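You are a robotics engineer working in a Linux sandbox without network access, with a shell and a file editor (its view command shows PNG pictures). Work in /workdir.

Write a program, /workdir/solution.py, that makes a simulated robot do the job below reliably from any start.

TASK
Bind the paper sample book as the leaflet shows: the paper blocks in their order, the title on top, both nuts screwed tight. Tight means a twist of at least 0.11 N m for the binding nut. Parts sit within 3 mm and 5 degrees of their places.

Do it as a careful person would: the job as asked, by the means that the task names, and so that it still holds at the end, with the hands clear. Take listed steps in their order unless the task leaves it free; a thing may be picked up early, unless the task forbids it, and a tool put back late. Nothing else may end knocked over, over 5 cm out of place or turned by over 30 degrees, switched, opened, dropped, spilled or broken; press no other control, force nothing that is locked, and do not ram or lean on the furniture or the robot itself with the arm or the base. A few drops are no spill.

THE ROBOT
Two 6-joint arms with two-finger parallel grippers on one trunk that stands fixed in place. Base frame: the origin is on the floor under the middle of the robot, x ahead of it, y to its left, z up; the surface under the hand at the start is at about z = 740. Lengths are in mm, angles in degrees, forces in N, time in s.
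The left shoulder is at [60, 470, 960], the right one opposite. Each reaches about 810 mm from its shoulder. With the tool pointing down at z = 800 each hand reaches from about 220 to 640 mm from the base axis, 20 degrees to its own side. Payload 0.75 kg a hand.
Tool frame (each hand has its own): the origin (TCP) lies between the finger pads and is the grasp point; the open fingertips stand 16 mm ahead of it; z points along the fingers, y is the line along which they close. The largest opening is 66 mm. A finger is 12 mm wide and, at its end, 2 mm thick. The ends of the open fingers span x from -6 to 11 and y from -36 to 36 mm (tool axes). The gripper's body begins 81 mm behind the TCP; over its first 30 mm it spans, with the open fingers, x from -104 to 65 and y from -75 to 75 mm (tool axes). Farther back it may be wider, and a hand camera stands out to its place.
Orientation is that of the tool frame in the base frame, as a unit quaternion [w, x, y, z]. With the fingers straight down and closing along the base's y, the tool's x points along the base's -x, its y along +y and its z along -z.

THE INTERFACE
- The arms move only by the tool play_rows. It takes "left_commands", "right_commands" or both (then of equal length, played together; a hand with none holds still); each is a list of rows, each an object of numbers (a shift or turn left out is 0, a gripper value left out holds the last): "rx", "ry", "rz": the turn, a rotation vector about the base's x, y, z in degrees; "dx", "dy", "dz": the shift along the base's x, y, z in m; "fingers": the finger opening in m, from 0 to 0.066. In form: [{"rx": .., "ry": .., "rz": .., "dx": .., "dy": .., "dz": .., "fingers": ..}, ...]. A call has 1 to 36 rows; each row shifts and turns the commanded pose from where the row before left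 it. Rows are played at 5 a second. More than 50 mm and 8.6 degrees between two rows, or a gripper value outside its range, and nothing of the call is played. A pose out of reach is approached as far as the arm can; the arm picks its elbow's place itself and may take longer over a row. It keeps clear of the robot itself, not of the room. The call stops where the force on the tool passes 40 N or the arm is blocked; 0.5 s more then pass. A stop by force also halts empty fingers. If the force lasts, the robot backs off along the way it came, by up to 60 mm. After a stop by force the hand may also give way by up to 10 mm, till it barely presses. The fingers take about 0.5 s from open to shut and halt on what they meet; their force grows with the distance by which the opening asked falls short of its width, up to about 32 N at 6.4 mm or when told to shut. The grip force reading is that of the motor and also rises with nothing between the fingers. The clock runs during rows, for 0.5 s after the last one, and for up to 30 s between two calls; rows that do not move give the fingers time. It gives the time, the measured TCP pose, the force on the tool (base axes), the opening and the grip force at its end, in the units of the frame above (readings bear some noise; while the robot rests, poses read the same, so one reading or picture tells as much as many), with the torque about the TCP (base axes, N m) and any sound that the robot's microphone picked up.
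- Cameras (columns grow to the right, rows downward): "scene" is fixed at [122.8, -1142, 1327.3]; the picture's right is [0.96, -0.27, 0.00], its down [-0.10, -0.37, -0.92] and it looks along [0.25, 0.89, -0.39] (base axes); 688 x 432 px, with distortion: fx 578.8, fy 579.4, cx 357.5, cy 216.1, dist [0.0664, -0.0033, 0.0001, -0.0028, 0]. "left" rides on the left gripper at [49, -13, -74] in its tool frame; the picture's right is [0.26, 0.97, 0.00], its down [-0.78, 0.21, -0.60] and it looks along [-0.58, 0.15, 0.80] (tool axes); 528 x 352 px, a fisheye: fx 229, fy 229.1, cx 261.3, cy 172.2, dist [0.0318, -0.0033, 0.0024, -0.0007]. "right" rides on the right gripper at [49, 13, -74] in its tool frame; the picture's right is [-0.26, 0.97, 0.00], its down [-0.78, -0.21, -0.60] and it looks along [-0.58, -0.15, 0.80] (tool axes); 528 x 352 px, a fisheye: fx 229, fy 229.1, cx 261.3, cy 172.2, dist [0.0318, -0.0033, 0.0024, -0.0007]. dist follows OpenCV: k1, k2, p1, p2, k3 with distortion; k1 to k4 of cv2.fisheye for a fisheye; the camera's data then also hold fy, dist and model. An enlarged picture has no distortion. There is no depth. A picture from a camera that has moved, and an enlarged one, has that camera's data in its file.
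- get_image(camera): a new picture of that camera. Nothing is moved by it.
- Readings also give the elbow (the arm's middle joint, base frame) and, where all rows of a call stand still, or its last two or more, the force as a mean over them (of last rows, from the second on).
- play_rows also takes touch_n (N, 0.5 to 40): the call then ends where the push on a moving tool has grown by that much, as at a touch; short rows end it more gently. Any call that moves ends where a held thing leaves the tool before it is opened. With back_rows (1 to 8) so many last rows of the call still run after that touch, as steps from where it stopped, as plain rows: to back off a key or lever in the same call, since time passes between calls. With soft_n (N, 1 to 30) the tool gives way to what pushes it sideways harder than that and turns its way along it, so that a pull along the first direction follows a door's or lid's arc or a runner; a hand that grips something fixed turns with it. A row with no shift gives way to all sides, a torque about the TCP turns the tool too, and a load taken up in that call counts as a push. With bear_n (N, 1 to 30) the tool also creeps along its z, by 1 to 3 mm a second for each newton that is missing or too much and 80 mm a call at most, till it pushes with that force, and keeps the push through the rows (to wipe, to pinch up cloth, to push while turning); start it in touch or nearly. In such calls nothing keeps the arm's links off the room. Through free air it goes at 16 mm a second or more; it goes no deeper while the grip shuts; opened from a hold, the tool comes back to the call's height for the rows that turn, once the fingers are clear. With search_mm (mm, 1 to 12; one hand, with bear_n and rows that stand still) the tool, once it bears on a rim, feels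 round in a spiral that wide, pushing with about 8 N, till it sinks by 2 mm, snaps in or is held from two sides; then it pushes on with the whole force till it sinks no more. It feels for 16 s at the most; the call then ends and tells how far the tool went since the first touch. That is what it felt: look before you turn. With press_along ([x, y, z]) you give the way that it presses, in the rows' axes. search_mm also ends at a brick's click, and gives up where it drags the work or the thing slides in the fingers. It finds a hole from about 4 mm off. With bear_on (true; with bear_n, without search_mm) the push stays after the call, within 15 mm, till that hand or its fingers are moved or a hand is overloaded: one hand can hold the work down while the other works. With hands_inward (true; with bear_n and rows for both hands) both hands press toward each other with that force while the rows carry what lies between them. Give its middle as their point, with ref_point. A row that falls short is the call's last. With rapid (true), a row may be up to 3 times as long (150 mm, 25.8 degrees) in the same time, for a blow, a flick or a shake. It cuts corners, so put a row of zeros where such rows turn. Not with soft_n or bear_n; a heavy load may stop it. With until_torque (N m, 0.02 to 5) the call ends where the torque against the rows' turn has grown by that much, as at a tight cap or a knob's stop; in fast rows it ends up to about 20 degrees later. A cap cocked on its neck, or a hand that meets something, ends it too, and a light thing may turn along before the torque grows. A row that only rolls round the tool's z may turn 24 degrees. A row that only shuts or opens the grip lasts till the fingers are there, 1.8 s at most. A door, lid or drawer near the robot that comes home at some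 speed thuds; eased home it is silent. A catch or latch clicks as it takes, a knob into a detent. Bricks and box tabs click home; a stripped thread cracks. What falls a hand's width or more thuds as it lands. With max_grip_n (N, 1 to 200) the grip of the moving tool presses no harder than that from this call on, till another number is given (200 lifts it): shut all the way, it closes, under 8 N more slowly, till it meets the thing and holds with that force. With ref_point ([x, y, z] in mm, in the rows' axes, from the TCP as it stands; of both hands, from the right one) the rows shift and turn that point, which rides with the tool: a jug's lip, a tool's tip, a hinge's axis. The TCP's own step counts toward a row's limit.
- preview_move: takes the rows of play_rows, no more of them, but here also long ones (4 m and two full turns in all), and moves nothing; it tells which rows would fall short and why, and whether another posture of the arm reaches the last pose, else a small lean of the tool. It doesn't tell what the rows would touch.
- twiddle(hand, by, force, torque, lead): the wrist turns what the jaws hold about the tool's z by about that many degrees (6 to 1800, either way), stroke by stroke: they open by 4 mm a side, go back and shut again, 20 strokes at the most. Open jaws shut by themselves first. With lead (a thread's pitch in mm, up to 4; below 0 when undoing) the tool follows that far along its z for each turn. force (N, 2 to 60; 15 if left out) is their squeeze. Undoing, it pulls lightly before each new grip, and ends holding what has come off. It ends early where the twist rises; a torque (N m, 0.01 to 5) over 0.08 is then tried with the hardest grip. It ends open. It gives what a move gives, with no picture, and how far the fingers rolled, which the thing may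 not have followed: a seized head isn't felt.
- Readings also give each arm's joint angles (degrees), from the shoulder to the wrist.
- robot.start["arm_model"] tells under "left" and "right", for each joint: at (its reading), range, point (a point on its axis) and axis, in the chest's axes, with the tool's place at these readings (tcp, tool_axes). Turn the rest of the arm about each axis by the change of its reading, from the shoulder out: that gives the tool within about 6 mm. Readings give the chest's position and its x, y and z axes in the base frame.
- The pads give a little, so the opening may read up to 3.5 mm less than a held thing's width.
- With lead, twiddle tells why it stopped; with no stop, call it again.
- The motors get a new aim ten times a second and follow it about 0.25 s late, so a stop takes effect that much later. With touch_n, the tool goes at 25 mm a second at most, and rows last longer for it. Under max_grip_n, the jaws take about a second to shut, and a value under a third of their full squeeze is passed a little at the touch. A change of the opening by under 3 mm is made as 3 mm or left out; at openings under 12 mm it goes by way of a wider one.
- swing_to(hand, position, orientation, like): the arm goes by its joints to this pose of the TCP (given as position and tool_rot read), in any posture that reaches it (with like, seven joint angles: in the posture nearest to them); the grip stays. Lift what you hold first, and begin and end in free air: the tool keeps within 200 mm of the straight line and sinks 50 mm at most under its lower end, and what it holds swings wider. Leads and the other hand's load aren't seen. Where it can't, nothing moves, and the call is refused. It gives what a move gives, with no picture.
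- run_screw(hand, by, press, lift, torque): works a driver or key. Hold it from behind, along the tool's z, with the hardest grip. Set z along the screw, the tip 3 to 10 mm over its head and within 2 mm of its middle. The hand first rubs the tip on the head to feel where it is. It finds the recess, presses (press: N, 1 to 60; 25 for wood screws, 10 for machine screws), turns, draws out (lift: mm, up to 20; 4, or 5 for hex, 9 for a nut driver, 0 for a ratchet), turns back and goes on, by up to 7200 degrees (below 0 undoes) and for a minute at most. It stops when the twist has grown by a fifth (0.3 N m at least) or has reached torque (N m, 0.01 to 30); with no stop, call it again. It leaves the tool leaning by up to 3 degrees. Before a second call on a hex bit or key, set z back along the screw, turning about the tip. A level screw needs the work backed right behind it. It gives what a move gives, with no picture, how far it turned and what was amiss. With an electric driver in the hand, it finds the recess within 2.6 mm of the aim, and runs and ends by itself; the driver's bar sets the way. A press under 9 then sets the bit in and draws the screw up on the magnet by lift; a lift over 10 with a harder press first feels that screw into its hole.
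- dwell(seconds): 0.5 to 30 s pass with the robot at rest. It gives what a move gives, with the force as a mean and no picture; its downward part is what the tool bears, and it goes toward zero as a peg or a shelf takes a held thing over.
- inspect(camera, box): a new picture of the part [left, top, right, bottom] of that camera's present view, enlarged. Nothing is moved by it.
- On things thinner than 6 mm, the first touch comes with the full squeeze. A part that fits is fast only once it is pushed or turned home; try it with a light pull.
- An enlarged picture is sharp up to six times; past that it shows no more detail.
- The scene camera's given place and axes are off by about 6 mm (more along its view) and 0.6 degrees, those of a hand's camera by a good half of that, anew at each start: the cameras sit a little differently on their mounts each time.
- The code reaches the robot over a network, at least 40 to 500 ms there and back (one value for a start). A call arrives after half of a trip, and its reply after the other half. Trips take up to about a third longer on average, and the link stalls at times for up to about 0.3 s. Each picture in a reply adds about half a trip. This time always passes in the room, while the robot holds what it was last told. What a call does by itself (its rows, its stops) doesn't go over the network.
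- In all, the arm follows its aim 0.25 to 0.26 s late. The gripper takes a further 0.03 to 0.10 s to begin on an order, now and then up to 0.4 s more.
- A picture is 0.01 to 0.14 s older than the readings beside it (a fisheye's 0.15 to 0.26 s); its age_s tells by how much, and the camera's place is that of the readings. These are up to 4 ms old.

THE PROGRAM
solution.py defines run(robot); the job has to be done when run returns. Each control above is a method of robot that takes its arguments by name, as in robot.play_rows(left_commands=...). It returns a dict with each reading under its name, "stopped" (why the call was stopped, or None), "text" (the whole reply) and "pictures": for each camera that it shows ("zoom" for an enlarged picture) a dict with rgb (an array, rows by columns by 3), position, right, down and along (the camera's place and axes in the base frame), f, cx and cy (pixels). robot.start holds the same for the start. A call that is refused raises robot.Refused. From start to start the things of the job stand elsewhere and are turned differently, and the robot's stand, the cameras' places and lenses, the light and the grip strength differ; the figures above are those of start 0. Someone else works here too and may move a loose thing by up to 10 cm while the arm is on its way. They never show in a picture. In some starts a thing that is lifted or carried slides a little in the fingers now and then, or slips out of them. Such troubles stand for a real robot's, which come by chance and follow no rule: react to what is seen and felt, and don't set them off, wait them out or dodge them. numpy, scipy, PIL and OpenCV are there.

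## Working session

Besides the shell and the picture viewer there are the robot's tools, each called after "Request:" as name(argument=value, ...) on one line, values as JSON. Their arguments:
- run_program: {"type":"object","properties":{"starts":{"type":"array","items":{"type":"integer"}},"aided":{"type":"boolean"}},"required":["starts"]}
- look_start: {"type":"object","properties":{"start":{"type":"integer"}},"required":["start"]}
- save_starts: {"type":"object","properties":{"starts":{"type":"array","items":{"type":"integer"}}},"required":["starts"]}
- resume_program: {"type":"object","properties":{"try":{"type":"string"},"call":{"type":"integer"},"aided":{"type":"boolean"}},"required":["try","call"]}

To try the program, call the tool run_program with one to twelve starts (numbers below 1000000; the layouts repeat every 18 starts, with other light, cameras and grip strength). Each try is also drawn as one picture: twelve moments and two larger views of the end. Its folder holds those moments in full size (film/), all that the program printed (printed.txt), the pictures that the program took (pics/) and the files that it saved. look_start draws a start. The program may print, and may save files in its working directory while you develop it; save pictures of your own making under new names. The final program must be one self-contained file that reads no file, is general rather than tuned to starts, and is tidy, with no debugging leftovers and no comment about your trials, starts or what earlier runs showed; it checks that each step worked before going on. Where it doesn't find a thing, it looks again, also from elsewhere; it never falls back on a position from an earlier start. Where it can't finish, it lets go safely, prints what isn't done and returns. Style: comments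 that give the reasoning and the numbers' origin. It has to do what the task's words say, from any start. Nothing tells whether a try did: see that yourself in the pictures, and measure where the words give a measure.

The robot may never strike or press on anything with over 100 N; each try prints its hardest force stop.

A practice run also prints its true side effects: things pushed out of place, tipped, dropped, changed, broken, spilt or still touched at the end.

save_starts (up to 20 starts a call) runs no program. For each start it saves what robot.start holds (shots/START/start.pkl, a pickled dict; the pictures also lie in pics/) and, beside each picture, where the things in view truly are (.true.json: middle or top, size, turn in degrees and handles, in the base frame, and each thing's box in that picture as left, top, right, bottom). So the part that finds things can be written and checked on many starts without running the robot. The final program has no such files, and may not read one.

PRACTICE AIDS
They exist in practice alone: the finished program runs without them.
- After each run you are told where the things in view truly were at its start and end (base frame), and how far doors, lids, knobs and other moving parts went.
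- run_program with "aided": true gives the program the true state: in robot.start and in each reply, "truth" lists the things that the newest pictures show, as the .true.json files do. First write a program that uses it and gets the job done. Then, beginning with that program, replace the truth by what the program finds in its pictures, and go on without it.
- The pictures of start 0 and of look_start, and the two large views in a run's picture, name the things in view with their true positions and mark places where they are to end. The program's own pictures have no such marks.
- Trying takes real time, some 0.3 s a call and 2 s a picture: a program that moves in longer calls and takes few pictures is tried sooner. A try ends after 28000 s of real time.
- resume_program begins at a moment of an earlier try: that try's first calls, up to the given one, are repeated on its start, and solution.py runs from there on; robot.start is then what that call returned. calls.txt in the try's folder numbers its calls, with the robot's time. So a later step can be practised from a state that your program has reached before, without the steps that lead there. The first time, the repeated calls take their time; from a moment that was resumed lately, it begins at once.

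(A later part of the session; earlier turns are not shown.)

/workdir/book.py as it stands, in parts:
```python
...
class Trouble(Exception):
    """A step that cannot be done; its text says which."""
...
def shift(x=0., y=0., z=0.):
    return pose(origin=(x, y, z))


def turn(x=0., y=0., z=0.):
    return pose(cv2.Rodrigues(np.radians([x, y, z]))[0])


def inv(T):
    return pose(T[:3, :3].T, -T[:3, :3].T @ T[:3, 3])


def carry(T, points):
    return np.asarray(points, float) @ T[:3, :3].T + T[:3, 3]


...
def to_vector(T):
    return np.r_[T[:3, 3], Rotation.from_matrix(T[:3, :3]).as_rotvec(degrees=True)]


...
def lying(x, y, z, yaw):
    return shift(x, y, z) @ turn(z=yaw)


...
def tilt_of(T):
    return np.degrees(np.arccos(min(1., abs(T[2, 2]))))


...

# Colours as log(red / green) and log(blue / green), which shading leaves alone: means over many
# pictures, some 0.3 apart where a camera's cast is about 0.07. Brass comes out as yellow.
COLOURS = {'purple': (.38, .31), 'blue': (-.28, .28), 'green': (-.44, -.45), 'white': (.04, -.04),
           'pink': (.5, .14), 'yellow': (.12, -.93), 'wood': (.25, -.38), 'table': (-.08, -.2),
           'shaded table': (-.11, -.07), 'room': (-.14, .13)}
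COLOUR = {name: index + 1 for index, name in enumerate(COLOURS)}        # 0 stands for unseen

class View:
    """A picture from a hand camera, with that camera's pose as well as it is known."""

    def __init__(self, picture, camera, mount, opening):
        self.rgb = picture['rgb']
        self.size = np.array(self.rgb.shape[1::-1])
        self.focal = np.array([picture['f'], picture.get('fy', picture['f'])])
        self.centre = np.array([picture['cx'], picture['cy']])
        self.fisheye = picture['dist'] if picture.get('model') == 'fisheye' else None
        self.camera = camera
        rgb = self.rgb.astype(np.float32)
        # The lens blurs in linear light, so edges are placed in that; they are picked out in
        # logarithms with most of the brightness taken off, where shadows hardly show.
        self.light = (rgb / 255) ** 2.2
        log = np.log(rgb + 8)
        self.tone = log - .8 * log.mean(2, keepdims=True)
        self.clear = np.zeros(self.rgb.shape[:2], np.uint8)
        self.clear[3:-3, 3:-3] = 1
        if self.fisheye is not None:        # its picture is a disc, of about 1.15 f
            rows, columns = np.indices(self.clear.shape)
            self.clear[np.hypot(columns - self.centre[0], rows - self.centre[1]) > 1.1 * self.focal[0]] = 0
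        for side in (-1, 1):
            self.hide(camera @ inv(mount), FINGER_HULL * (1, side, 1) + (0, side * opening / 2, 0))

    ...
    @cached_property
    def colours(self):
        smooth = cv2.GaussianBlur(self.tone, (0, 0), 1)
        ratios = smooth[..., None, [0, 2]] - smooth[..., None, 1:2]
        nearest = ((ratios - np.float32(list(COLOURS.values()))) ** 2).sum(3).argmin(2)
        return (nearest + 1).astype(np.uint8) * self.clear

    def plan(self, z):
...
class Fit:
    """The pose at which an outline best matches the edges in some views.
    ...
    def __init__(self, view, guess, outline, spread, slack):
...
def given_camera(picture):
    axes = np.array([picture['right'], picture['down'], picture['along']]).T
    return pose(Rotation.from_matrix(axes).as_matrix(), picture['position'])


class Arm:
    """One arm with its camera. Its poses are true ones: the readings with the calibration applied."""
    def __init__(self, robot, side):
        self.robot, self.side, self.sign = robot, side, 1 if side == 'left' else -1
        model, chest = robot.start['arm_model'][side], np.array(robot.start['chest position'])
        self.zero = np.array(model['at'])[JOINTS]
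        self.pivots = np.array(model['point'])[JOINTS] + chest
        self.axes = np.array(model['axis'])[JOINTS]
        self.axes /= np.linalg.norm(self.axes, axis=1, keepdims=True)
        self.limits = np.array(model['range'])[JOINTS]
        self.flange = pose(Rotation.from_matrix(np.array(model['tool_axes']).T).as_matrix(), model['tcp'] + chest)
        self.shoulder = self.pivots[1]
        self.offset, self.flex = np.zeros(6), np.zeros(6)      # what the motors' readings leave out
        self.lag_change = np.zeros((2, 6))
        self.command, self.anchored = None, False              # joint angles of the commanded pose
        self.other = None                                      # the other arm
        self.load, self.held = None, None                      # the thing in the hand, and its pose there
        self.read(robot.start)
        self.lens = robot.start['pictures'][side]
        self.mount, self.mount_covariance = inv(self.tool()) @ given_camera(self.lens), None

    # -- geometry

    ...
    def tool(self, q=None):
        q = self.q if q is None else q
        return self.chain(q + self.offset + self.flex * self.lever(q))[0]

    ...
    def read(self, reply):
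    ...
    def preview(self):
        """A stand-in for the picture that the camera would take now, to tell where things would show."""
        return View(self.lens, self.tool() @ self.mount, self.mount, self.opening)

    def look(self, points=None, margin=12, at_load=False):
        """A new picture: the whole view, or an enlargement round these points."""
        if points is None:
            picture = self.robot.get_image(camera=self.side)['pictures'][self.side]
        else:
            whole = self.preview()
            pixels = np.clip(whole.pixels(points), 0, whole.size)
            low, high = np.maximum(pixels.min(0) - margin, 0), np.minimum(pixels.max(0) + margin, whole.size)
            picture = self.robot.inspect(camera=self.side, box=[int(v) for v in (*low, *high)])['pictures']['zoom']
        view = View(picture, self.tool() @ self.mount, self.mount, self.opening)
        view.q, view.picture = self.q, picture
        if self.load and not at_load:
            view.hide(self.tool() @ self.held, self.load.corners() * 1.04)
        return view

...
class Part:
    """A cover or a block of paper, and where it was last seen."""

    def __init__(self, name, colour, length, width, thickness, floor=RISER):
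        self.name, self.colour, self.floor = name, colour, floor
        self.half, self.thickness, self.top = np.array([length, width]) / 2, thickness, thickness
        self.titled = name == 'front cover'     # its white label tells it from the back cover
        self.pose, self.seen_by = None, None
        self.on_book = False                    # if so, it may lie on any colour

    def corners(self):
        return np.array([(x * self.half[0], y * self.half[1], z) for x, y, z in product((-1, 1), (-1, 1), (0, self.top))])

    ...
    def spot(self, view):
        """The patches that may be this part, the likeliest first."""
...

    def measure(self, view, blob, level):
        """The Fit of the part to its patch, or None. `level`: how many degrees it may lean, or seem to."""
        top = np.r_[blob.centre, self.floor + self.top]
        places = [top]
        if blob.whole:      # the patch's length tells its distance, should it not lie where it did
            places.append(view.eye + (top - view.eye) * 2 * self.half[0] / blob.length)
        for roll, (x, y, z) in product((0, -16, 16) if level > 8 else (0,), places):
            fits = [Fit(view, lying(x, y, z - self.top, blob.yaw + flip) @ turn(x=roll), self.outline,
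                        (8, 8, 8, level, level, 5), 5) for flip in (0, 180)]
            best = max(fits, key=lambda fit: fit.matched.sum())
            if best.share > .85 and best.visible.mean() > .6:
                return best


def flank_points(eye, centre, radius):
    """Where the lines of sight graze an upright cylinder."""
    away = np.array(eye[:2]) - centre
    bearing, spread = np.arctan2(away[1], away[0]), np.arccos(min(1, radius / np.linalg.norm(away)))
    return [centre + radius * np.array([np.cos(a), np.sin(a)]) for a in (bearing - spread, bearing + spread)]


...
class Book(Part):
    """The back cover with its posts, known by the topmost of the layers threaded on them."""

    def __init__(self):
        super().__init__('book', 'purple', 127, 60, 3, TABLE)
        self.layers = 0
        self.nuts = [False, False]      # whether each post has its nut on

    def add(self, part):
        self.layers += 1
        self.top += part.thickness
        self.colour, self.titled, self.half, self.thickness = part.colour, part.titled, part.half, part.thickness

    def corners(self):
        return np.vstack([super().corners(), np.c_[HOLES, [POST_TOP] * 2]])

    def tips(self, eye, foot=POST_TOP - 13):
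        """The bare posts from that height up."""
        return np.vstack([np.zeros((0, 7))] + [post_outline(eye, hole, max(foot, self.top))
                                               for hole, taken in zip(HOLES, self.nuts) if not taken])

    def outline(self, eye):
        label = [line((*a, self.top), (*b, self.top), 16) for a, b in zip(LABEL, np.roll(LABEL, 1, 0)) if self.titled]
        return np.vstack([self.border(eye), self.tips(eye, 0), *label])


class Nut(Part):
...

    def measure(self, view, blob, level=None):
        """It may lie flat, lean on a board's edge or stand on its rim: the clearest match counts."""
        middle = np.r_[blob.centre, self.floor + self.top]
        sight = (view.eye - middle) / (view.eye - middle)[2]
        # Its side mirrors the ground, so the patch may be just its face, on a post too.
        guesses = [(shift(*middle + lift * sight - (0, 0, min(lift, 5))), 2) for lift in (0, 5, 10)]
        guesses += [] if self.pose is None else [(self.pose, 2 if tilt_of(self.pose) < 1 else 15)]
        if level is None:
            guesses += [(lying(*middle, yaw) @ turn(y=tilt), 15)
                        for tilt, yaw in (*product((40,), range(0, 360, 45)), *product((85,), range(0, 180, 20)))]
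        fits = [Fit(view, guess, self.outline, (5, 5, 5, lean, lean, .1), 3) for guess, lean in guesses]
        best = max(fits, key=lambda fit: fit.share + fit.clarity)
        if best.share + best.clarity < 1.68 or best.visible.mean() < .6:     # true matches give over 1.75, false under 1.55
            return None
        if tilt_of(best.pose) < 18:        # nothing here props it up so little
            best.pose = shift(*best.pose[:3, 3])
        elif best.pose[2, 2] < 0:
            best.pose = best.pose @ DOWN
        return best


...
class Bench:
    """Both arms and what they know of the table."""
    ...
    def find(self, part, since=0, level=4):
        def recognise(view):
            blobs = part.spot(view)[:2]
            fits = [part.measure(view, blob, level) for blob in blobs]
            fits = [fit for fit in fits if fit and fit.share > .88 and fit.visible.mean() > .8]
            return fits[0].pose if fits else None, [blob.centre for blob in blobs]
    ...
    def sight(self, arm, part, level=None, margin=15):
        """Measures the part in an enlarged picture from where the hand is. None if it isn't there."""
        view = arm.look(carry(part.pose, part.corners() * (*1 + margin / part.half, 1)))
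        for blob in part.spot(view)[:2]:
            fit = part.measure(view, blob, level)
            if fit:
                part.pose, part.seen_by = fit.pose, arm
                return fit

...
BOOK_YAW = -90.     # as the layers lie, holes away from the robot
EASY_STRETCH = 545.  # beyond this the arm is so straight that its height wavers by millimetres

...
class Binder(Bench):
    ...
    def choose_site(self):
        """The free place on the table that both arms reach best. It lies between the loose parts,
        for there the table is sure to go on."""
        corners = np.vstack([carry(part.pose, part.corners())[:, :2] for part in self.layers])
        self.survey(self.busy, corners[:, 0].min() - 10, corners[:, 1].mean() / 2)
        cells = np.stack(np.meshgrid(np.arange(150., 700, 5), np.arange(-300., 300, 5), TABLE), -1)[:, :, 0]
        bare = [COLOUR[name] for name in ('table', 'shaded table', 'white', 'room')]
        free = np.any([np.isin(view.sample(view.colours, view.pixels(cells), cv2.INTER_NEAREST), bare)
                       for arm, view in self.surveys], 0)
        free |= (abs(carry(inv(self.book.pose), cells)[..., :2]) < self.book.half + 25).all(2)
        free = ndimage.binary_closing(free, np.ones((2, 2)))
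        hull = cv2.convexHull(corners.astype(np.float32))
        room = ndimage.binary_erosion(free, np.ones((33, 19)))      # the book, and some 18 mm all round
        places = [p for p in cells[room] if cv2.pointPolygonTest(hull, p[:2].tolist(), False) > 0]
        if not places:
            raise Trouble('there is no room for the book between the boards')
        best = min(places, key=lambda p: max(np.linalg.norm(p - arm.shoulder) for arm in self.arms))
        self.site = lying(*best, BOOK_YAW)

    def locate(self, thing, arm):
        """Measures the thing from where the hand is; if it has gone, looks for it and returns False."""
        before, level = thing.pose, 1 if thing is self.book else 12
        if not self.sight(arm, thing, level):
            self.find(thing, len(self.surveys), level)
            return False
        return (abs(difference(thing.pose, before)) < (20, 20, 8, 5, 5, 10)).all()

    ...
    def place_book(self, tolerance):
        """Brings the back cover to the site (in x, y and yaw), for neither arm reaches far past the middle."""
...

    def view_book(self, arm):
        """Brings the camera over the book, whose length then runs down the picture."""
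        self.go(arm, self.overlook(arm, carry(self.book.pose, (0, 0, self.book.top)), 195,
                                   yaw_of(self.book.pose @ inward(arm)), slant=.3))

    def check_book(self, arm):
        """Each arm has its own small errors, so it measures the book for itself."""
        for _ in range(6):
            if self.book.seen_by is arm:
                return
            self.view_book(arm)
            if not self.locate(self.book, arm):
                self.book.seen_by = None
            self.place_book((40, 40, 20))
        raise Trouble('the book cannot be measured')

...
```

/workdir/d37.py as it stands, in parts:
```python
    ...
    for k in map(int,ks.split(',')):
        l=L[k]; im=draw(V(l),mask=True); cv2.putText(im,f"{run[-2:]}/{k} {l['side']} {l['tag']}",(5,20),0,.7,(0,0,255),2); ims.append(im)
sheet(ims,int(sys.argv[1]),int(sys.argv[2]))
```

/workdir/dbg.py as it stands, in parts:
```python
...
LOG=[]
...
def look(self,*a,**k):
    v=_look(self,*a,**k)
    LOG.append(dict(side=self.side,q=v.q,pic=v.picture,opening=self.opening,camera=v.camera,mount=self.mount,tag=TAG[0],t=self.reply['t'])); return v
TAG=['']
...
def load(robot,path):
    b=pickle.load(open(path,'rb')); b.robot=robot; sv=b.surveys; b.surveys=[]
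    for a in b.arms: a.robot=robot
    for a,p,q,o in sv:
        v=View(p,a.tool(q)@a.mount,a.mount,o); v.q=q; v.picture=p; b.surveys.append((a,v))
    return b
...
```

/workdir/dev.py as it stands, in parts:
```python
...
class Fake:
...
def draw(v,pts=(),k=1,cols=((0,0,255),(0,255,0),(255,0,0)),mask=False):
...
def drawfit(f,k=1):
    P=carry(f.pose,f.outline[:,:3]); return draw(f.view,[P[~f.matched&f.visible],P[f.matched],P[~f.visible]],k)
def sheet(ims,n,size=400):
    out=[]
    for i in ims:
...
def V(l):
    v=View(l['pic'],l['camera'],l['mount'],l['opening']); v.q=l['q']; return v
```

```bash
cd /workdir && export OMP_NUM_THREADS=1; cat > d45.py <<'E'
import pickle,glob,sys,itertools
for run in sorted(glob.glob('runs/%s_start*'%sys.argv[1])):
    L=pickle.load(open(run+'/log.pkl','rb'))['log']
    print(run[-2:],' '.join('%s:'%t+''.join((l['side'][0].upper() if l['pic'].get('model')=='fisheye' else l['side'][0]) for l in g) for t,g in itertools.groupby(L,key=lambda l:l['tag'])))
E
python d45.py 043; python d45.py 042
```

```text
36 back:LlllllllllllllrrrrrrrrrrrrrrrlLll blue:rrrr green:llll yellow:lll pink:rrRrrrrrrRrrr white:llll front:rrrrr nut0:RrrRrrrrlrrrrrrrrrrrrr nut1:RRLllllllrlllllllllllllll
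38 back:LRLlllllllllrrrrrrrrrrrrrrlLrrrr blue:rrr green:llll yellow:llll pink:rrrr white:llll front:rrrr nut0:Rrrrrlrrrrrrrrrrr nut1:RLlllLllllrllllllll
40 back:LllllllllllllllrrrrrrrrrrrrrrrlLll blue:rrRrrr green:llll yellow:lll pink:rrrr white:lllll front:rRrRrRrRrRrR
41 back:LLLLlllllllllllrrrrrrrrrrrrrlLrrrrll blue:rrrr green:llll yellow:lll pink:rrrr white:llll front:rrrr nut0:Llllllrlllllllllllll nut1:LRrrrrrlrrrrrrrrrrrrrrrrr
42 back:RLllllllllllllllrrrrrrrrrrrrrrlLllll blue:rrrr green:llll yellow:lLlll pink:rrrr white:llll front:rrrr nut0:RrLlllllrrrr
44 back:LLlllllllllllllrrrrrrrrrrrrrrrrlLll blue:rrrr green:llll yellow:lll pink:rLrLrLrLrLrL
45 back:LLLLRlllllllllllllrrrrrrrrrrrrrlLll blue:rrrr green:llll yellow:lll pink:rrrr white:llll front:rrrr nut0:Rrrrrlrrrrrrrrrrrr nut1:RLlllLllLllllrllllllllllll
46 back:LlllllllllrrrrrrrrrrrrrlLll blue:rrrr green:llll yellow:llll pink:rrrr white:llll front:rrrr nut0:RrrrRrrrrlrrrrrrrrrrrrrr nut1:RLlllLllllrllllllllllllllll
47 back:RLLLLLLLLLLRRRRRRRR
48 back:LRRllllllllllllrrrrrrrrrrrrrrlLll blue:rrrr green:llll yellow:lll pink:rrrr white:llll front:rrrr nut0:RLllllLllllrlllllllllll nut1:Llrrrrlrrrrrrrrr
49 back:LLLLLRllllllllllrrrrrrrrrrrrlLll blue:rrrr green:llll yellow:lll pink:rrrr white:lllll front:rrrr nut0:LRrrrrlrrrrrrrrrrrrrr nut1:RLLLLlllllrlllllllll
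50 back:LLRllllllllllllrrrrrrrrrrrlLrrrr blue:rrr green:llll yellow:lLlll pink:rrrr white:llll front:rrrr nut0:Llllllrlllllllllll nut1:LRrrrrrlrrrrrrrrrrr
19 back:LLRLlllllllllllrrrrrrrrrrrrlLll blue:rrrr green:lllllllLlll yellow:lllll pink:rrrr white:lllllllLllll front:rrrr nut0:LRRrrRrrrrlrrrrrrrrrrrr nut1:RRLLlLlllLllllrllllllllllllllllll
21 back:LRLllllllllllllllrrrrrrrrrrrrrrlLll blue:rrrr green:llll yellow:lll pink:rRrrrr white:lllll front:rrrr nut0:Rrrrrlrrrrrrrrrrrrrrrrrr nut1:RLlllllrllllllllllllllllllllllllll
24 back:LRlllllllllllllrrrrrrrrrrrrrrlLll blue:rrrr
25 back:LLllllllllllllllrrrrrrrrrrrrrlLll blue:rrrrr green:llll yellow:lll pink:rrrr white:llll front:rrrr nut0:Llllllrlllllllllllllllllllllllll nut1:LlLRrrrrrlrrrrrrrrrrrr
26 back:LLLLllllllllllllrrrrrrrrrrrrrrrlLll blue:rrrr green:llll yellow:lllllllLlll pink:rrrr white:llll front:rrrrr nut0:RrrRrrRrrRrrRrrRrrRrrRrrRrrRrrRrrRrrRr
27 back:LLLlllllllllllllrrrrrrrrrrrrrrrlLll blue:rrRrrr green:llLlLlll yellow:lll pink:rrRrrr white:llll front:rrrr nut0:Rrrrrlrrrrrrrrrrrrr nut1:RLlllLllllrllllllll
29 back:LRRlllllllllllllrrrrrrrrrrrlLllrr blue:rrrrrrRrrr green:llll yellow:llll pink:rrrr white:llLlll front:rrrrrrrrRrrrr nut0:RrrRrrRrrrrlrrrrrrrrrrrrr nut1:RRRLlllllrllllllllllll
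31 back:LLRlllllllllllrrrrrrrrrrrrlLll blue:rrrr green:llll yellow:lll pink:rrrrr white:llll front:rrrr nut0:LlllLllllrlllllllllllll nut1:LLRrrrrrlrrrrrrrrrr
32 back:LLLlllllllllllllrrrrrrrrrrrlLrr blue:rrr green:llll yellow:lll pink:rrrr white:llll front:rrrr nut0:Llllllrllllllllllllllllll
33 back:LLRllllllllllllllrrrrrrrrrrrrrrlLllll blue:rrrr green:llll yellow:lll pink:rrRrRrrr white:llll front:rrRrRRrrr nut0:RrrRrrrrlrrrrrrrrrr nut1:RRLlllllrlllllllllll
34 back:LRLRllllllllllllrrrrrrrrrrrrrrrlLll blue:rrrr green:llll yellow:lll pink:rrrr white:llLlLlLlll front:rrrrr nut0:Llllllrllllllll nut1:LRrrrrrlrrrrrrrrrrrrrrrrrrrrrr
35 back:LLRLLlllllllllllrrrrrrrrrrrrrrlLll blue:rrrr green:llll yellow:lll pink:rLrrrrr white:llll front:rrrrr nut0:RLlllLllllrllllllllllllll nut1:LLRrrrrRrrrrlrrrrrrrrrrrrrrrrrr
```

```bash
cd /workdir && export OMP_NUM_THREADS=1; cat > d46.py <<'E'
from dev import *
ims=[]
for spec in sys.argv[3:]:
    run,tag,*n=spec.split(':'); L=pickle.load(open('runs/'+run+'/log.pkl','rb'))['log']
    ks=[k for k,l in enumerate(L) if l['tag']==tag]
    if n: ks=ks[int(n[0]):int(n[1])]
    for k in ks:
        l=L[k]; im=draw(V(l),mask=True); cv2.putText(im,f"{run[-2:]}/{k} {l['side']} {l['tag']}",(5,20),0,.7,(0,0,255),2); ims.append(im)
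sheet(ims,int(sys.argv[1]),int(sys.argv[2]))
E
python d46.py 6 300 042_start34:white:0:8 042_start33:pink:0:6 042_start33:front:1:7 042_start27:green:1:6 042_start19:nut1:3:8; for s in 34:white 33:pink 33:front 27:green; do sed -n "/== threading the ${s#*:}/,/gaps/p" runs/042_start${s%:*}/out.txt | cut -c1-150; done
```

```text
== threading the white block call 266 pic 50 real 468 cpu 13
  pick miss [ 1.64  0.5   1.95  0.1  -0.6   0.06]
  held change [-0.27 -0.08  0.55 -0.53  0.01 -1.08] share 1.00
  tips [ 0.44 -0.41 -0.61  0.07  0.03 -0.11] share 0.94 0.92 vis 0.56
  lower 3.1 short 7/1.4 6/1.5 6/1.4 6/1.4 6/1.3 6/1.1 5/0.3 5/0.2 5/0.8 5/1.2 4/0.9 4/0.7 4/0.7 4/1.0 4/0.7 5/0.5 4/0.8 3/0.8 2/0.2 2/0.2 1/0.1 -1/0.5
  gaps [0.68 0.46] off [ 0.95  0.43  0.95 -0.04] shares 0.94 0.84 [386.73  -7.08 742.58  -0.02  -0.04 -82.03] tilt 0.2
== threading the pink block call 252 pic 48 real 428 cpu 15
  pick miss [ 1.18  0.25  0.37  0.09 -0.38 -0.15]
   [stopped 264 play_rows: stopped in row 3 (right hand): the held thing left the tool; the commanded pose is now the measured one]
  pick miss [ 0.56  0.19 -0.58 -0.16 -0.22  0.17]
   [stopped 279 play_rows: stopped in row 5 (right hand): the held thing left the tool; the commanded pose is now the measured one]
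  pick miss [ 0.55  0.09  1.47  0.13 -0.04 -0.2 ]
  held change [ 0.46  0.4   0.38 -0.57 -0.09  0.18] share 0.99
  tips [-0.55 -0.17 -1.16  0.28 -0.02  0.09] share 0.96 1.00 vis 0.82
  lower 3.2 short 8/2.4 7/0.5 7/1.5 7/0.4 5/0.3 0/0.5 0/0.4 -0/0.3 -0/0.3 -7/2.1 -12/2.8 -16/2.5 -19/2.4 -22/1.2 -25/0.6 -26/0.4 -26/0.2 -26/0.3 -26/0
  gaps [0.48 0.61] off [-0.48  0.48 -0.48  0.54] shares 0.94 0.86 [368.8   -1.93 738.63   0.06   0.02 -86.78] tilt 0.2
== threading the front cover call 367 pic 60 real 621 cpu 17
  pick miss [-1.28 -0.77 -2.11 -0.28  0.33  0.18]
   [stopped 380 play_rows: stopped in row 6 (right hand): the held thing left the tool; the commanded pose is now the measured one]
  pick miss [-0.15 -0.29 -0.25  0.09  0.09  0.02]
  held change [-0.19  1.68  0.19  0.18 -0.16 -0.4 ] share 0.98
  tips [ 0.17  0.18 -1.25  0.04 -0.05 -0.23] share 0.97 0.97 vis 0.66
  lower 0.8 short 7/2.1 6/0.8 6/0.7 6/0.6 6/1.2 6/1.1 6/1.0 6/0.3 6/0.5 5/0.3 3/0.4 -0/0.1 -1/0.3 -5/1.7 -8/1.6 -12/0.7 -12/0.5 -12/0.6 -12/0.8 -12/1.
  gaps [-0.1  -0.48] off [-0.65  0.14 -0.65  0.56] shares 0.94 0.99 [370.19  -0.7  738.74   0.08   0.02 -86.9 ] tilt 0.2
== threading the green block call 144 pic 41 real 287 cpu 12
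  pick miss [-0.27  0.29 -0.63  0.12  0.09  0.29]
   [stopped 158 play_rows: stopped in row 6 (left hand): the held thing left the tool; the commanded pose is now the measured one]
  pick miss [-0.89  0.48 -1.21  0.1  -0.02  0.21]
   [stopped 174 play_rows: stopped in row 9 (left hand): the held thing left the tool; the commanded pose is now the measured one]
  pick miss [-0.23  0.24  0.32  0.    0.09 -0.  ]
  held change [ 0.18  0.05 -0.17  0.28  0.    0.09] share 0.99
  tips [ 0.82 -0.17 -0.7   0.01 -0.03  0.21] share 0.93 1.00 vis 0.68
  lower 0.6 short 8/3.1 8/0.9 7/0.4 7/1.0 7/0.6 7/0.6 7/0.6 7/1.0 7/1.3 6/0.5 6/0.4 3/0.2 2/0.8 2/0.7 2/0.5 -4/2.9 -5/2.3 -7/0.4 -11/1.2 -16/2.4 -21/3
  gaps [0.33 0.2 ] off [-0.08 -0.56 -0.08 -0.58] shares 0.96 0.95 [332.71   4.51 740.79  -0.04   0.1  -92.24] tilt 0.1
```

View /workdir/view/a.png

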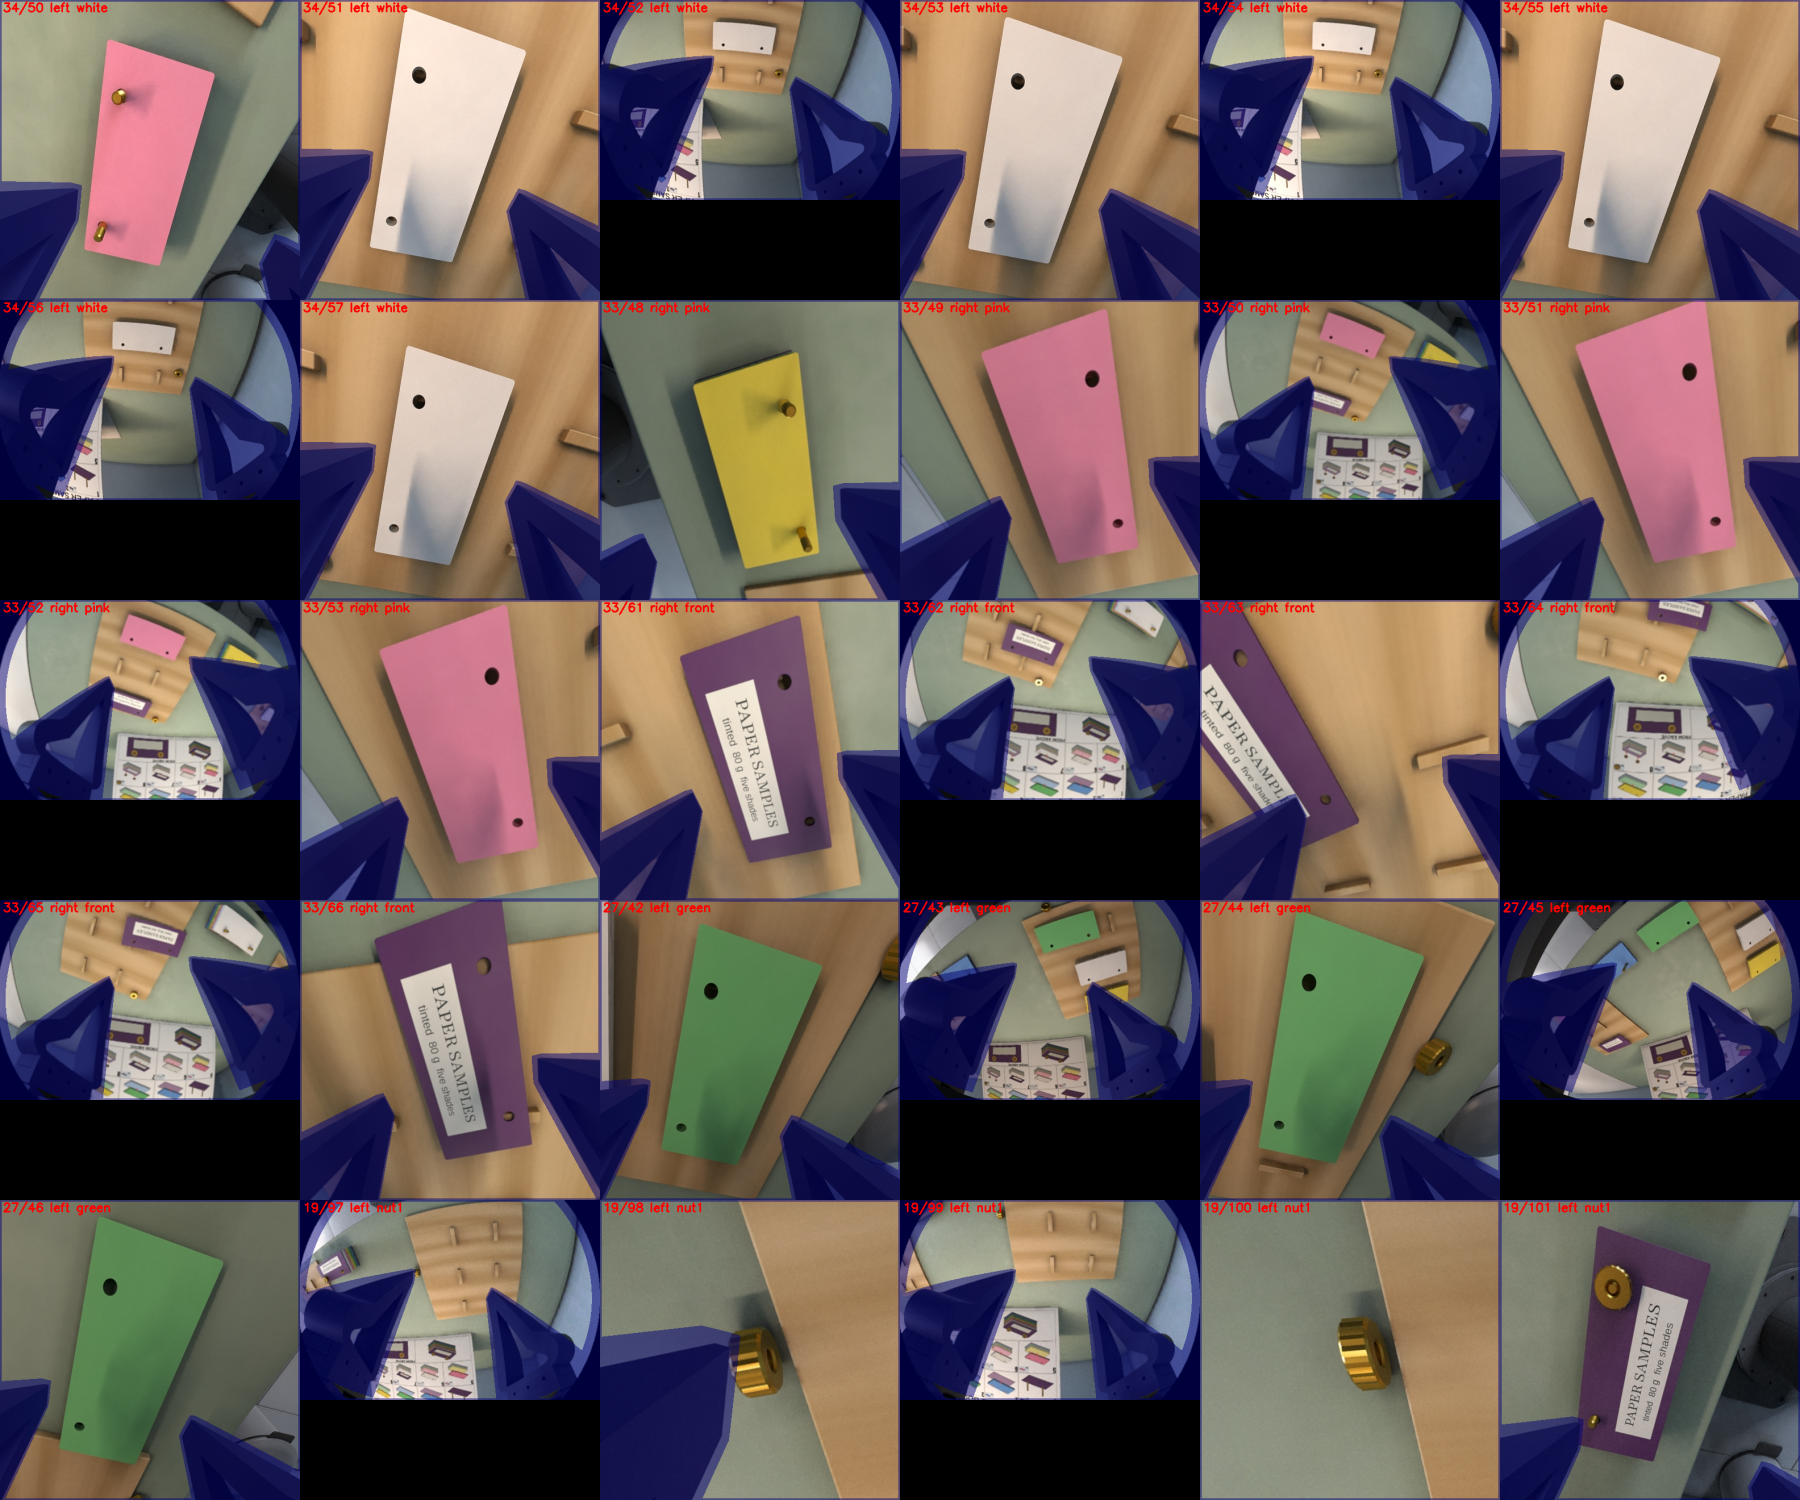

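```bash
cd /workdir && export OMP_NUM_THREADS=1; cat > d47.py <<'E'
from dev import *
L=pickle.load(open('runs/042_start34/log.pkl','rb'))['log']
p=Part('white block','white',124.8,57.8,8)
pal=np.uint8([(0,0,0),(128,0,128),(255,100,0),(0,200,0),(255,255,255),(180,120,255),(0,230,230),(60,120,200),(120,160,120),(80,90,80),(140,100,80)])
ims=[]
m0=Part.matches
for k in (51,53,55,57):
    v=V(L[k]); Part.matches=lambda s,b:True
    blobs=p.spot(v); print(k,[(bl.centre.round(),round(bl.length),round(bl.width),round(bl.yaw),bl.area,round(bl.grounded,2),round(bl.contrast,2),bl.whole) for bl in blobs])
    bl=blobs[0]; top=np.r_[bl.centre,p.floor+p.top]
    fits=[Fit(v,lying(*top[:2],top[2]-p.top,bl.yaw+f),p.outline,(8,8,8,12,12,5),5) for f in(0,180)]
    print([(round(f.share,2),f.matched.sum(),to_vector(f.pose)) for f in fits])
    ims+=[pal[v.colours],drawfit(max(fits,key=lambda f:f.matched.sum()),1)]
sheet(ims,4,420)
E
python d47.py
```

```text
51 [(array([501., 395.]), 143, 58, 88, 7966, np.float64(1.0), np.float64(1.44), np.True_)]
[(np.float64(0.47), np.int64(69), array([499.99, 395.27, 756.08,  -0.01,  -0.05,  87.55])), (np.float64(0.53), np.int64(78), array([499.81, 391.78, 755.96,  -0.38,   0.42, -92.45]))]
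53 [(array([500., 396.]), 144, 58, 87, 7904, np.float64(1.0), np.float64(1.42), np.True_)]
[(np.float64(0.46), np.int64(68), array([499.54, 395.93, 755.28,  -0.4 ,  -0.46,  87.49])), (np.float64(0.53), np.int64(79), array([499.31, 391.8 , 755.03,  -0.26,   0.31, -92.51]))]
55 [(array([501., 396.]), 144, 58, 88, 7945, np.float64(1.0), np.float64(1.43), np.True_)]
[(np.float64(0.46), np.int64(68), array([500.07, 395.73, 755.97,  -0.07,  -0.09,  87.54])), (np.float64(0.52), np.int64(77), array([499.88, 391.75, 755.87,  -0.24,   0.26, -92.46]))]
57 [(array([501., 387.]), 125, 58, 88, 7345, np.float64(1.0), np.float64(1.45), np.True_)]
[(np.float64(0.73), np.int64(108), array([499.75, 385.45, 755.98,   0.03,   0.17,  87.55])), (np.float64(1.0), np.int64(148), array([499.75, 385.43, 755.96,  -0.13,   0.07, -92.45]))]
```

View /workdir/view/a.png

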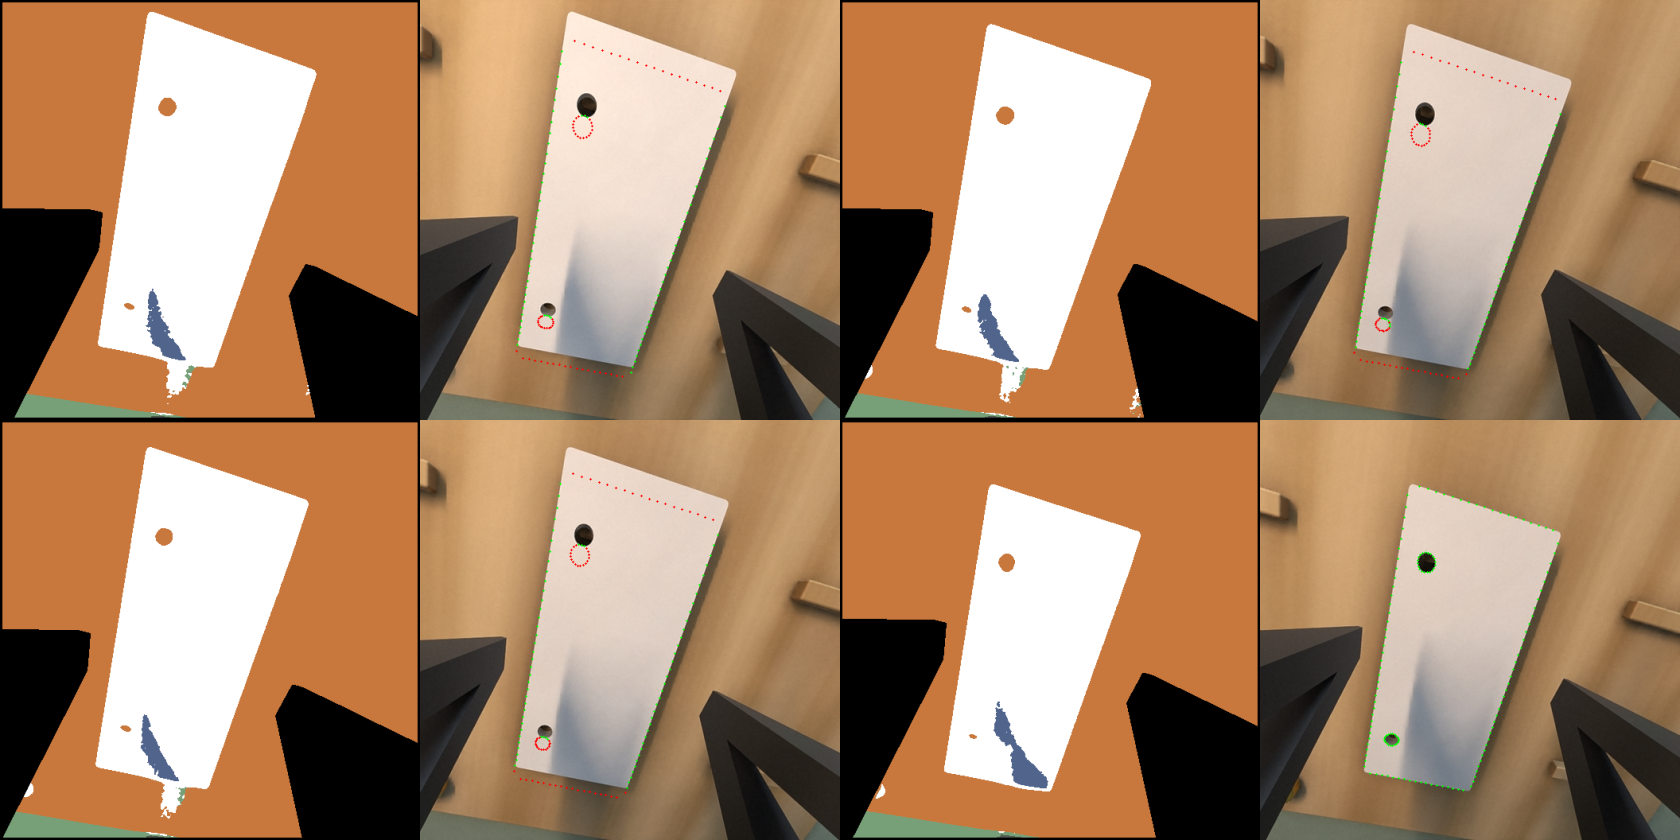

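```bash
cd /workdir && rm -rf src_ctx6 && cp -r src src_ctx6 && python - <<'E'
import re
def sub(f,a,b,n=1):
    s=open('src/'+f).read(); assert s.count(a)==n,(f,a,s.count(a)); open('src/'+f,'w').write(s.replace(a,b))
# --- colour cast
sub('b_view.py',"""# Colours as log(red / green) and log(blue / green), which shading leaves alone: means over many
# pictures, some 0.3 apart where a camera's cast is about 0.07. Brass comes out as yellow.
COLOURS = {'purple': (.38, .31), 'blue': (-.28, .28), 'green': (-.44, -.45), 'white': (.04, -.04),
           'pink': (.5, .14), 'yellow': (.12, -.93), 'wood': (.25, -.38), 'table': (-.08, -.2),""",
"""# Colours as log(red / green) and log(blue / green), which shading leaves alone: means over many
# pictures, good to 0.03 once the camera's cast is taken off. Brass comes out as yellow.
COLOURS = {'purple': (.38, .31), 'blue': (-.28, .28), 'green': (-.43, -.45), 'white': (.04, -.04),
           'pink': (.52, .13), 'yellow': (.13, -.92), 'wood': (.22, -.35), 'table': (-.07, -.19),""")
sub('b_view.py',"""# 0 stands for unseen

class View""","""# 0 stands for unseen


class View""")
sub('b_view.py',"def __init__(self, picture, camera, mount, opening):","def __init__(self, picture, camera, mount, opening, cast=0.):")
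sub('b_view.py',"        self.camera = camera\n","        self.camera, self.cast = camera, cast\n")
sub('b_view.py',"""    def colours(self):
        smooth = cv2.GaussianBlur(self.tone, (0, 0), 1)
        ratios = smooth[..., None, [0, 2]] - smooth[..., None, 1:2]
        nearest = ((ratios - np.float32(list(COLOURS.values()))) ** 2).sum(3).argmin(2)
        return (nearest + 1).astype(np.uint8) * self.clear
""","""    def ratios(self):
        smooth = cv2.GaussianBlur(self.tone, (0, 0), 1)
        return smooth[..., [0, 2]] - smooth[..., 1:2]

    @cached_property
    def colours(self):
        nearest = ((self.ratios[:, :, None] - np.float32(list(COLOURS.values())) - self.cast) ** 2).sum(3).argmin(2)
        return (nearest + 1).astype(np.uint8) * self.clear

    def measure_cast(self):
        \"\"\"How far the camera and the light tint the picture, told by the boards: no cast makes wood
        look like anything else here, but one can make purple look pink.\"\"\"
        wood = self.colours == COLOUR['wood']
        return np.median(self.ratios[wood], 0) - np.float32(COLOURS['wood']) if wood.mean() > .005 else self.cast
""")
sub('c_arm.py',"""        self.mount, self.mount_covariance = inv(self.tool()) @ given_camera(self.lens), None
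""","""        self.mount, self.mount_covariance = inv(self.tool()) @ given_camera(self.lens), None
        self.cast = View(self.lens, given_camera(self.lens), self.mount, self.opening).measure_cast()
""")
sub('c_arm.py',"return View(self.lens, self.tool() @ self.mount, self.mount, self.opening)","return View(self.lens, self.tool() @ self.mount, self.mount, self.opening, self.cast)")
sub('c_arm.py',"view = View(picture, self.tool() @ self.mount, self.mount, self.opening)","view = View(picture, self.tool() @ self.mount, self.mount, self.opening, self.cast)")
# --- guesses
s=open('src/d_parts.py').read()
a=s.index("    def measure(self, view, blob, level):"); b=s.index("def flank_points")
s=s[:a]+'''    def guesses(self, view, blob, level):
        """The poses that it may have if the patch is this part."""
        top = np.r_[blob.centre, self.floor + self.top]
        places = [top]
        if blob.whole:      # the patch's length tells its distance, should it not lie where it did
            places.append(view.eye + (top - view.eye) * 2 * self.half[0] / blob.length)
        excess = carry(turn(z=blob.yaw), (blob.length / 2 - self.half[0], 0, 0))
        places += [top + excess, top - excess]      # a shadow may have changed either end of the patch
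        return [lying(x, y, z - self.top, blob.yaw) @ turn(x=roll)
                for roll, (x, y, z) in product((0, -16, 16) if level > 8 else (0,), places)]

    def match(self, view, guesses, level):
        """The first good Fit from these guesses, or None. `level`: how many degrees it may lean, or seem to."""
        for guess in guesses:
            best = max((Fit(view, guess @ turn(z=flip), self.outline, (8, 8, 8, level, level, 5), 5) for flip in (0, 180)),
                       key=lambda fit: fit.matched.sum())
            if best.share > self.least_share and best.visible.mean() > .6:
                return best

    def measure(self, view, blob, level=None):
        return self.match(view, self.guesses(view, blob, level), level)


'''+s[b:]
a=s.index("    def measure(self, view, blob, level=None):\n        \"\"\"It may lie flat"); b=s.index("        best = max(fits, key=lambda fit: fit.share + fit.clarity)")
s=s[:a]+'''    def guesses(self, view, blob, level):
        """It may lie flat and, unless a level is given, lean on a board's edge or stand on its rim."""
        middle = np.r_[blob.centre, self.floor + self.top]
        sight = (view.eye - middle) / (view.eye - middle)[2]
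        # Its side mirrors the ground, so the patch may be just its face, on a post too.
        guesses = [shift(*middle + lift * sight - (0, 0, min(lift, 5))) for lift in (0, 5, 10)]
        if level is None:
            guesses += [lying(*middle, yaw) @ turn(y=tilt)
                        for tilt, yaw in (*product((40,), range(0, 360, 45)), *product((85,), range(0, 180, 20)))]
        return guesses + ([] if self.pose is None else [self.pose])

    def match(self, view, guesses, level):
        """The clearest Fit from these guesses, or None."""
        leans = [2 if tilt_of(guess) < 1 else 15 for guess in guesses]
        fits = [Fit(view, guess, self.outline, (5, 5, 5, lean, lean, .1), 3) for guess, lean in zip(guesses, leans)]
'''+s[b:]
open('src/d_parts.py','w').write(s)
sub('d_parts.py','''    """A cover or a block of paper, and where it was last seen."""
''','''    """A cover or a block of paper, and where it was last seen."""

    least_share = .85       # a true match gives over 0.9, one the wrong way round 0.73
''')
sub('d_parts.py','''topmost of the layers threaded on them."""
''','''topmost of the layers threaded on them."""

    least_share = .72       # the layers have play on the posts, so not all of the outline can match at once
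''')
sub('e_bench.py',"fit.share > .88 and","fit.share > part.least_share + .03 and")
sub('e_bench.py','''        for blob in part.spot(view)[:2]:
            fit = part.measure(view, blob, level)
            if fit:''','''        # Should its colour mislead, its edges still show whether it lies where it did.
        for guesses in [part.guesses(view, blob, level) for blob in part.spot(view)[:2]] + [[part.pose]]:
            fit = part.match(view, guesses, level)
            if fit:''')
# --- site, viewpoints
sub('f_bind.py',"EASY_STRETCH = 545. ","NEAREST_SITE = 300.  # at x = 260 the hand that holds the book would meet the robot's trunk\nEASY_STRETCH = 545. ")
sub('f_bind.py',"if cv2.pointPolygonTest(hull, p[:2].tolist(), False) > 0]","if p[0] >= NEAREST_SITE and cv2.pointPolygonTest(hull, p[:2].tolist(), False) > 0]")
sub('f_bind.py',"def view_book(self, arm):","def view_book(self, arm, distance=195):")
sub('f_bind.py',"(0, 0, self.book.top)), 195,","(0, 0, self.book.top)), distance,")
sub('f_bind.py','''        for _ in range(6):
            if self.book.seen_by is arm:
                return
            self.view_book(arm)
            if not self.locate(self.book, arm):
                self.book.seen_by = None
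            self.place_book((40, 40, 20))
        raise Trouble('the book cannot be measured')''','''        for distance in (195, 195, 220, 180, 245, 205):
            if self.book.seen_by is not arm:
                self.view_book(arm, distance)
                if not self.locate(self.book, arm):
                    self.book.seen_by = None
                self.place_book((35, 40, 20))
        if self.book.seen_by is not arm:
            raise Trouble('the book cannot be measured')''')
s=open('dbg.py').read()
s=s.replace("mount=self.mount,tag","mount=self.mount,cast=self.cast,tag").replace("v=View(p,a.tool(q)@a.mount,a.mount,o)","v=View(p,a.tool(q)@a.mount,a.mount,o,a.cast)")
s+='''
_sight=Bench.sight
def sight(self,arm,part,*a,**k):
    f=_sight(self,arm,part,*a,**k)
    if not f: print('   (no sight of %s in pic %d)'%(part.name,len(LOG)-1))
    elif f.share<.88: print('   (weak sight of %s in pic %d: %.2f)'%(part.name,len(LOG)-1,f.share))
    return f
Bench.sight=sight
'''
open('dbg.py','w').write(s)
s=open('dev.py').read()
s=s.replace("l['mount'],l['opening']); v.q","l['mount'],l['opening'],l.get('cast',0.)); v.q"); open('dev.py','w').write(s)
E
python build.py; sed -n '/class Nut/,/class Blob/p' book.py | tail -32; export OMP_NUM_THREADS=1; cat > d48.py <<'E'
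# the cast from start pictures, and detection of every part that is well in view, with and without it
from dev import *
import glob
names={'blue':'blue paper block','green':'green paper block','yellow':'yellow paper block','pink':'pink paper block','white':'white paper block','purple':'front cover'}
tot={0:0,1:0}; low=[]
for d in sorted(glob.glob('shots/*'),key=lambda p:int(p.split('/')[1]))[::2]:
    s=int(d.split('/')[1]); st=pickle.load(open(d+'/start.pkl','rb'))
    for side in('left','right'):
        a=Arm(Fake(st),side); cast=a.cast; res=[]
        for use in(0,1):
            a.cast=cast*use; v=a.preview()
            if use: low.append((v.colours==COLOUR['wood']).mean())
            parts=[Part(c+' block',c,124.8,57.8,8) for c in list(names)[:5]]+[Part('front cover','purple',127,60,3),Book()]
            res.append({p.name for p in parts if any(b.whole and 100<b.length<150 for b in p.spot(v))}); tot[use]+=len(res[-1])
        if res[0]!=res[1]: print(s,side,cast,'lost',res[0]-res[1],'gained',res[1]-res[0])
print(tot,'least wood',min(low))
E
timeout 500 python d48.py
```

```text
        glare = (view.rgb[..., :2].min(2) > 240) & (view.clear > 0)
        return ndimage.binary_fill_holes(super().mask(view) | glare)

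    def matches(self, blob):
        return 120 < blob.area < 750 and blob.length < 36

    def guesses(self, view, blob, level):
        """It may lie flat and, unless a level is given, lean on a board's edge or stand on its rim."""
        middle = np.r_[blob.centre, self.floor + self.top]
        sight = (view.eye - middle) / (view.eye - middle)[2]
        # Its side mirrors the ground, so the patch may be just its face, on a post too.
        guesses = [shift(*middle + lift * sight - (0, 0, min(lift, 5))) for lift in (0, 5, 10)]
        if level is None:
            guesses += [lying(*middle, yaw) @ turn(y=tilt)
                        for tilt, yaw in (*product((40,), range(0, 360, 45)), *product((85,), range(0, 180, 20)))]
        return guesses + ([] if self.pose is None else [self.pose])

    def match(self, view, guesses, level):
        """The clearest Fit from these guesses, or None."""
        leans = [2 if tilt_of(guess) < 1 else 15 for guess in guesses]
        fits = [Fit(view, guess, self.outline, (5, 5, 5, lean, lean, .1), 3) for guess, lean in zip(guesses, leans)]
        best = max(fits, key=lambda fit: fit.share + fit.clarity)
        if best.share + best.clarity < 1.68 or best.visible.mean() < .6:     # true matches give over 1.75, false under 1.55
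            return None
        if tilt_of(best.pose) < 18:        # nothing here props it up so little
            best.pose = shift(*best.pose[:3, 3])
        elif best.pose[2, 2] < 0:
            best.pose = best.pose @ DOWN
        return best


class Blob:
906 right [0.02 0.01] lost set() gained {'front cover'}
914 left [0.   0.04] lost set() gained {'book'}
926 left [-0.03  0.04] lost {'pink block'} gained set()
942 right [-0.09  0.08] lost set() gained {'pink block'}
958 left [ 0.01 -0.07] lost {'white block'} gained set()
{0: 162, 1: 163} least wood 0.0525729597107438
```

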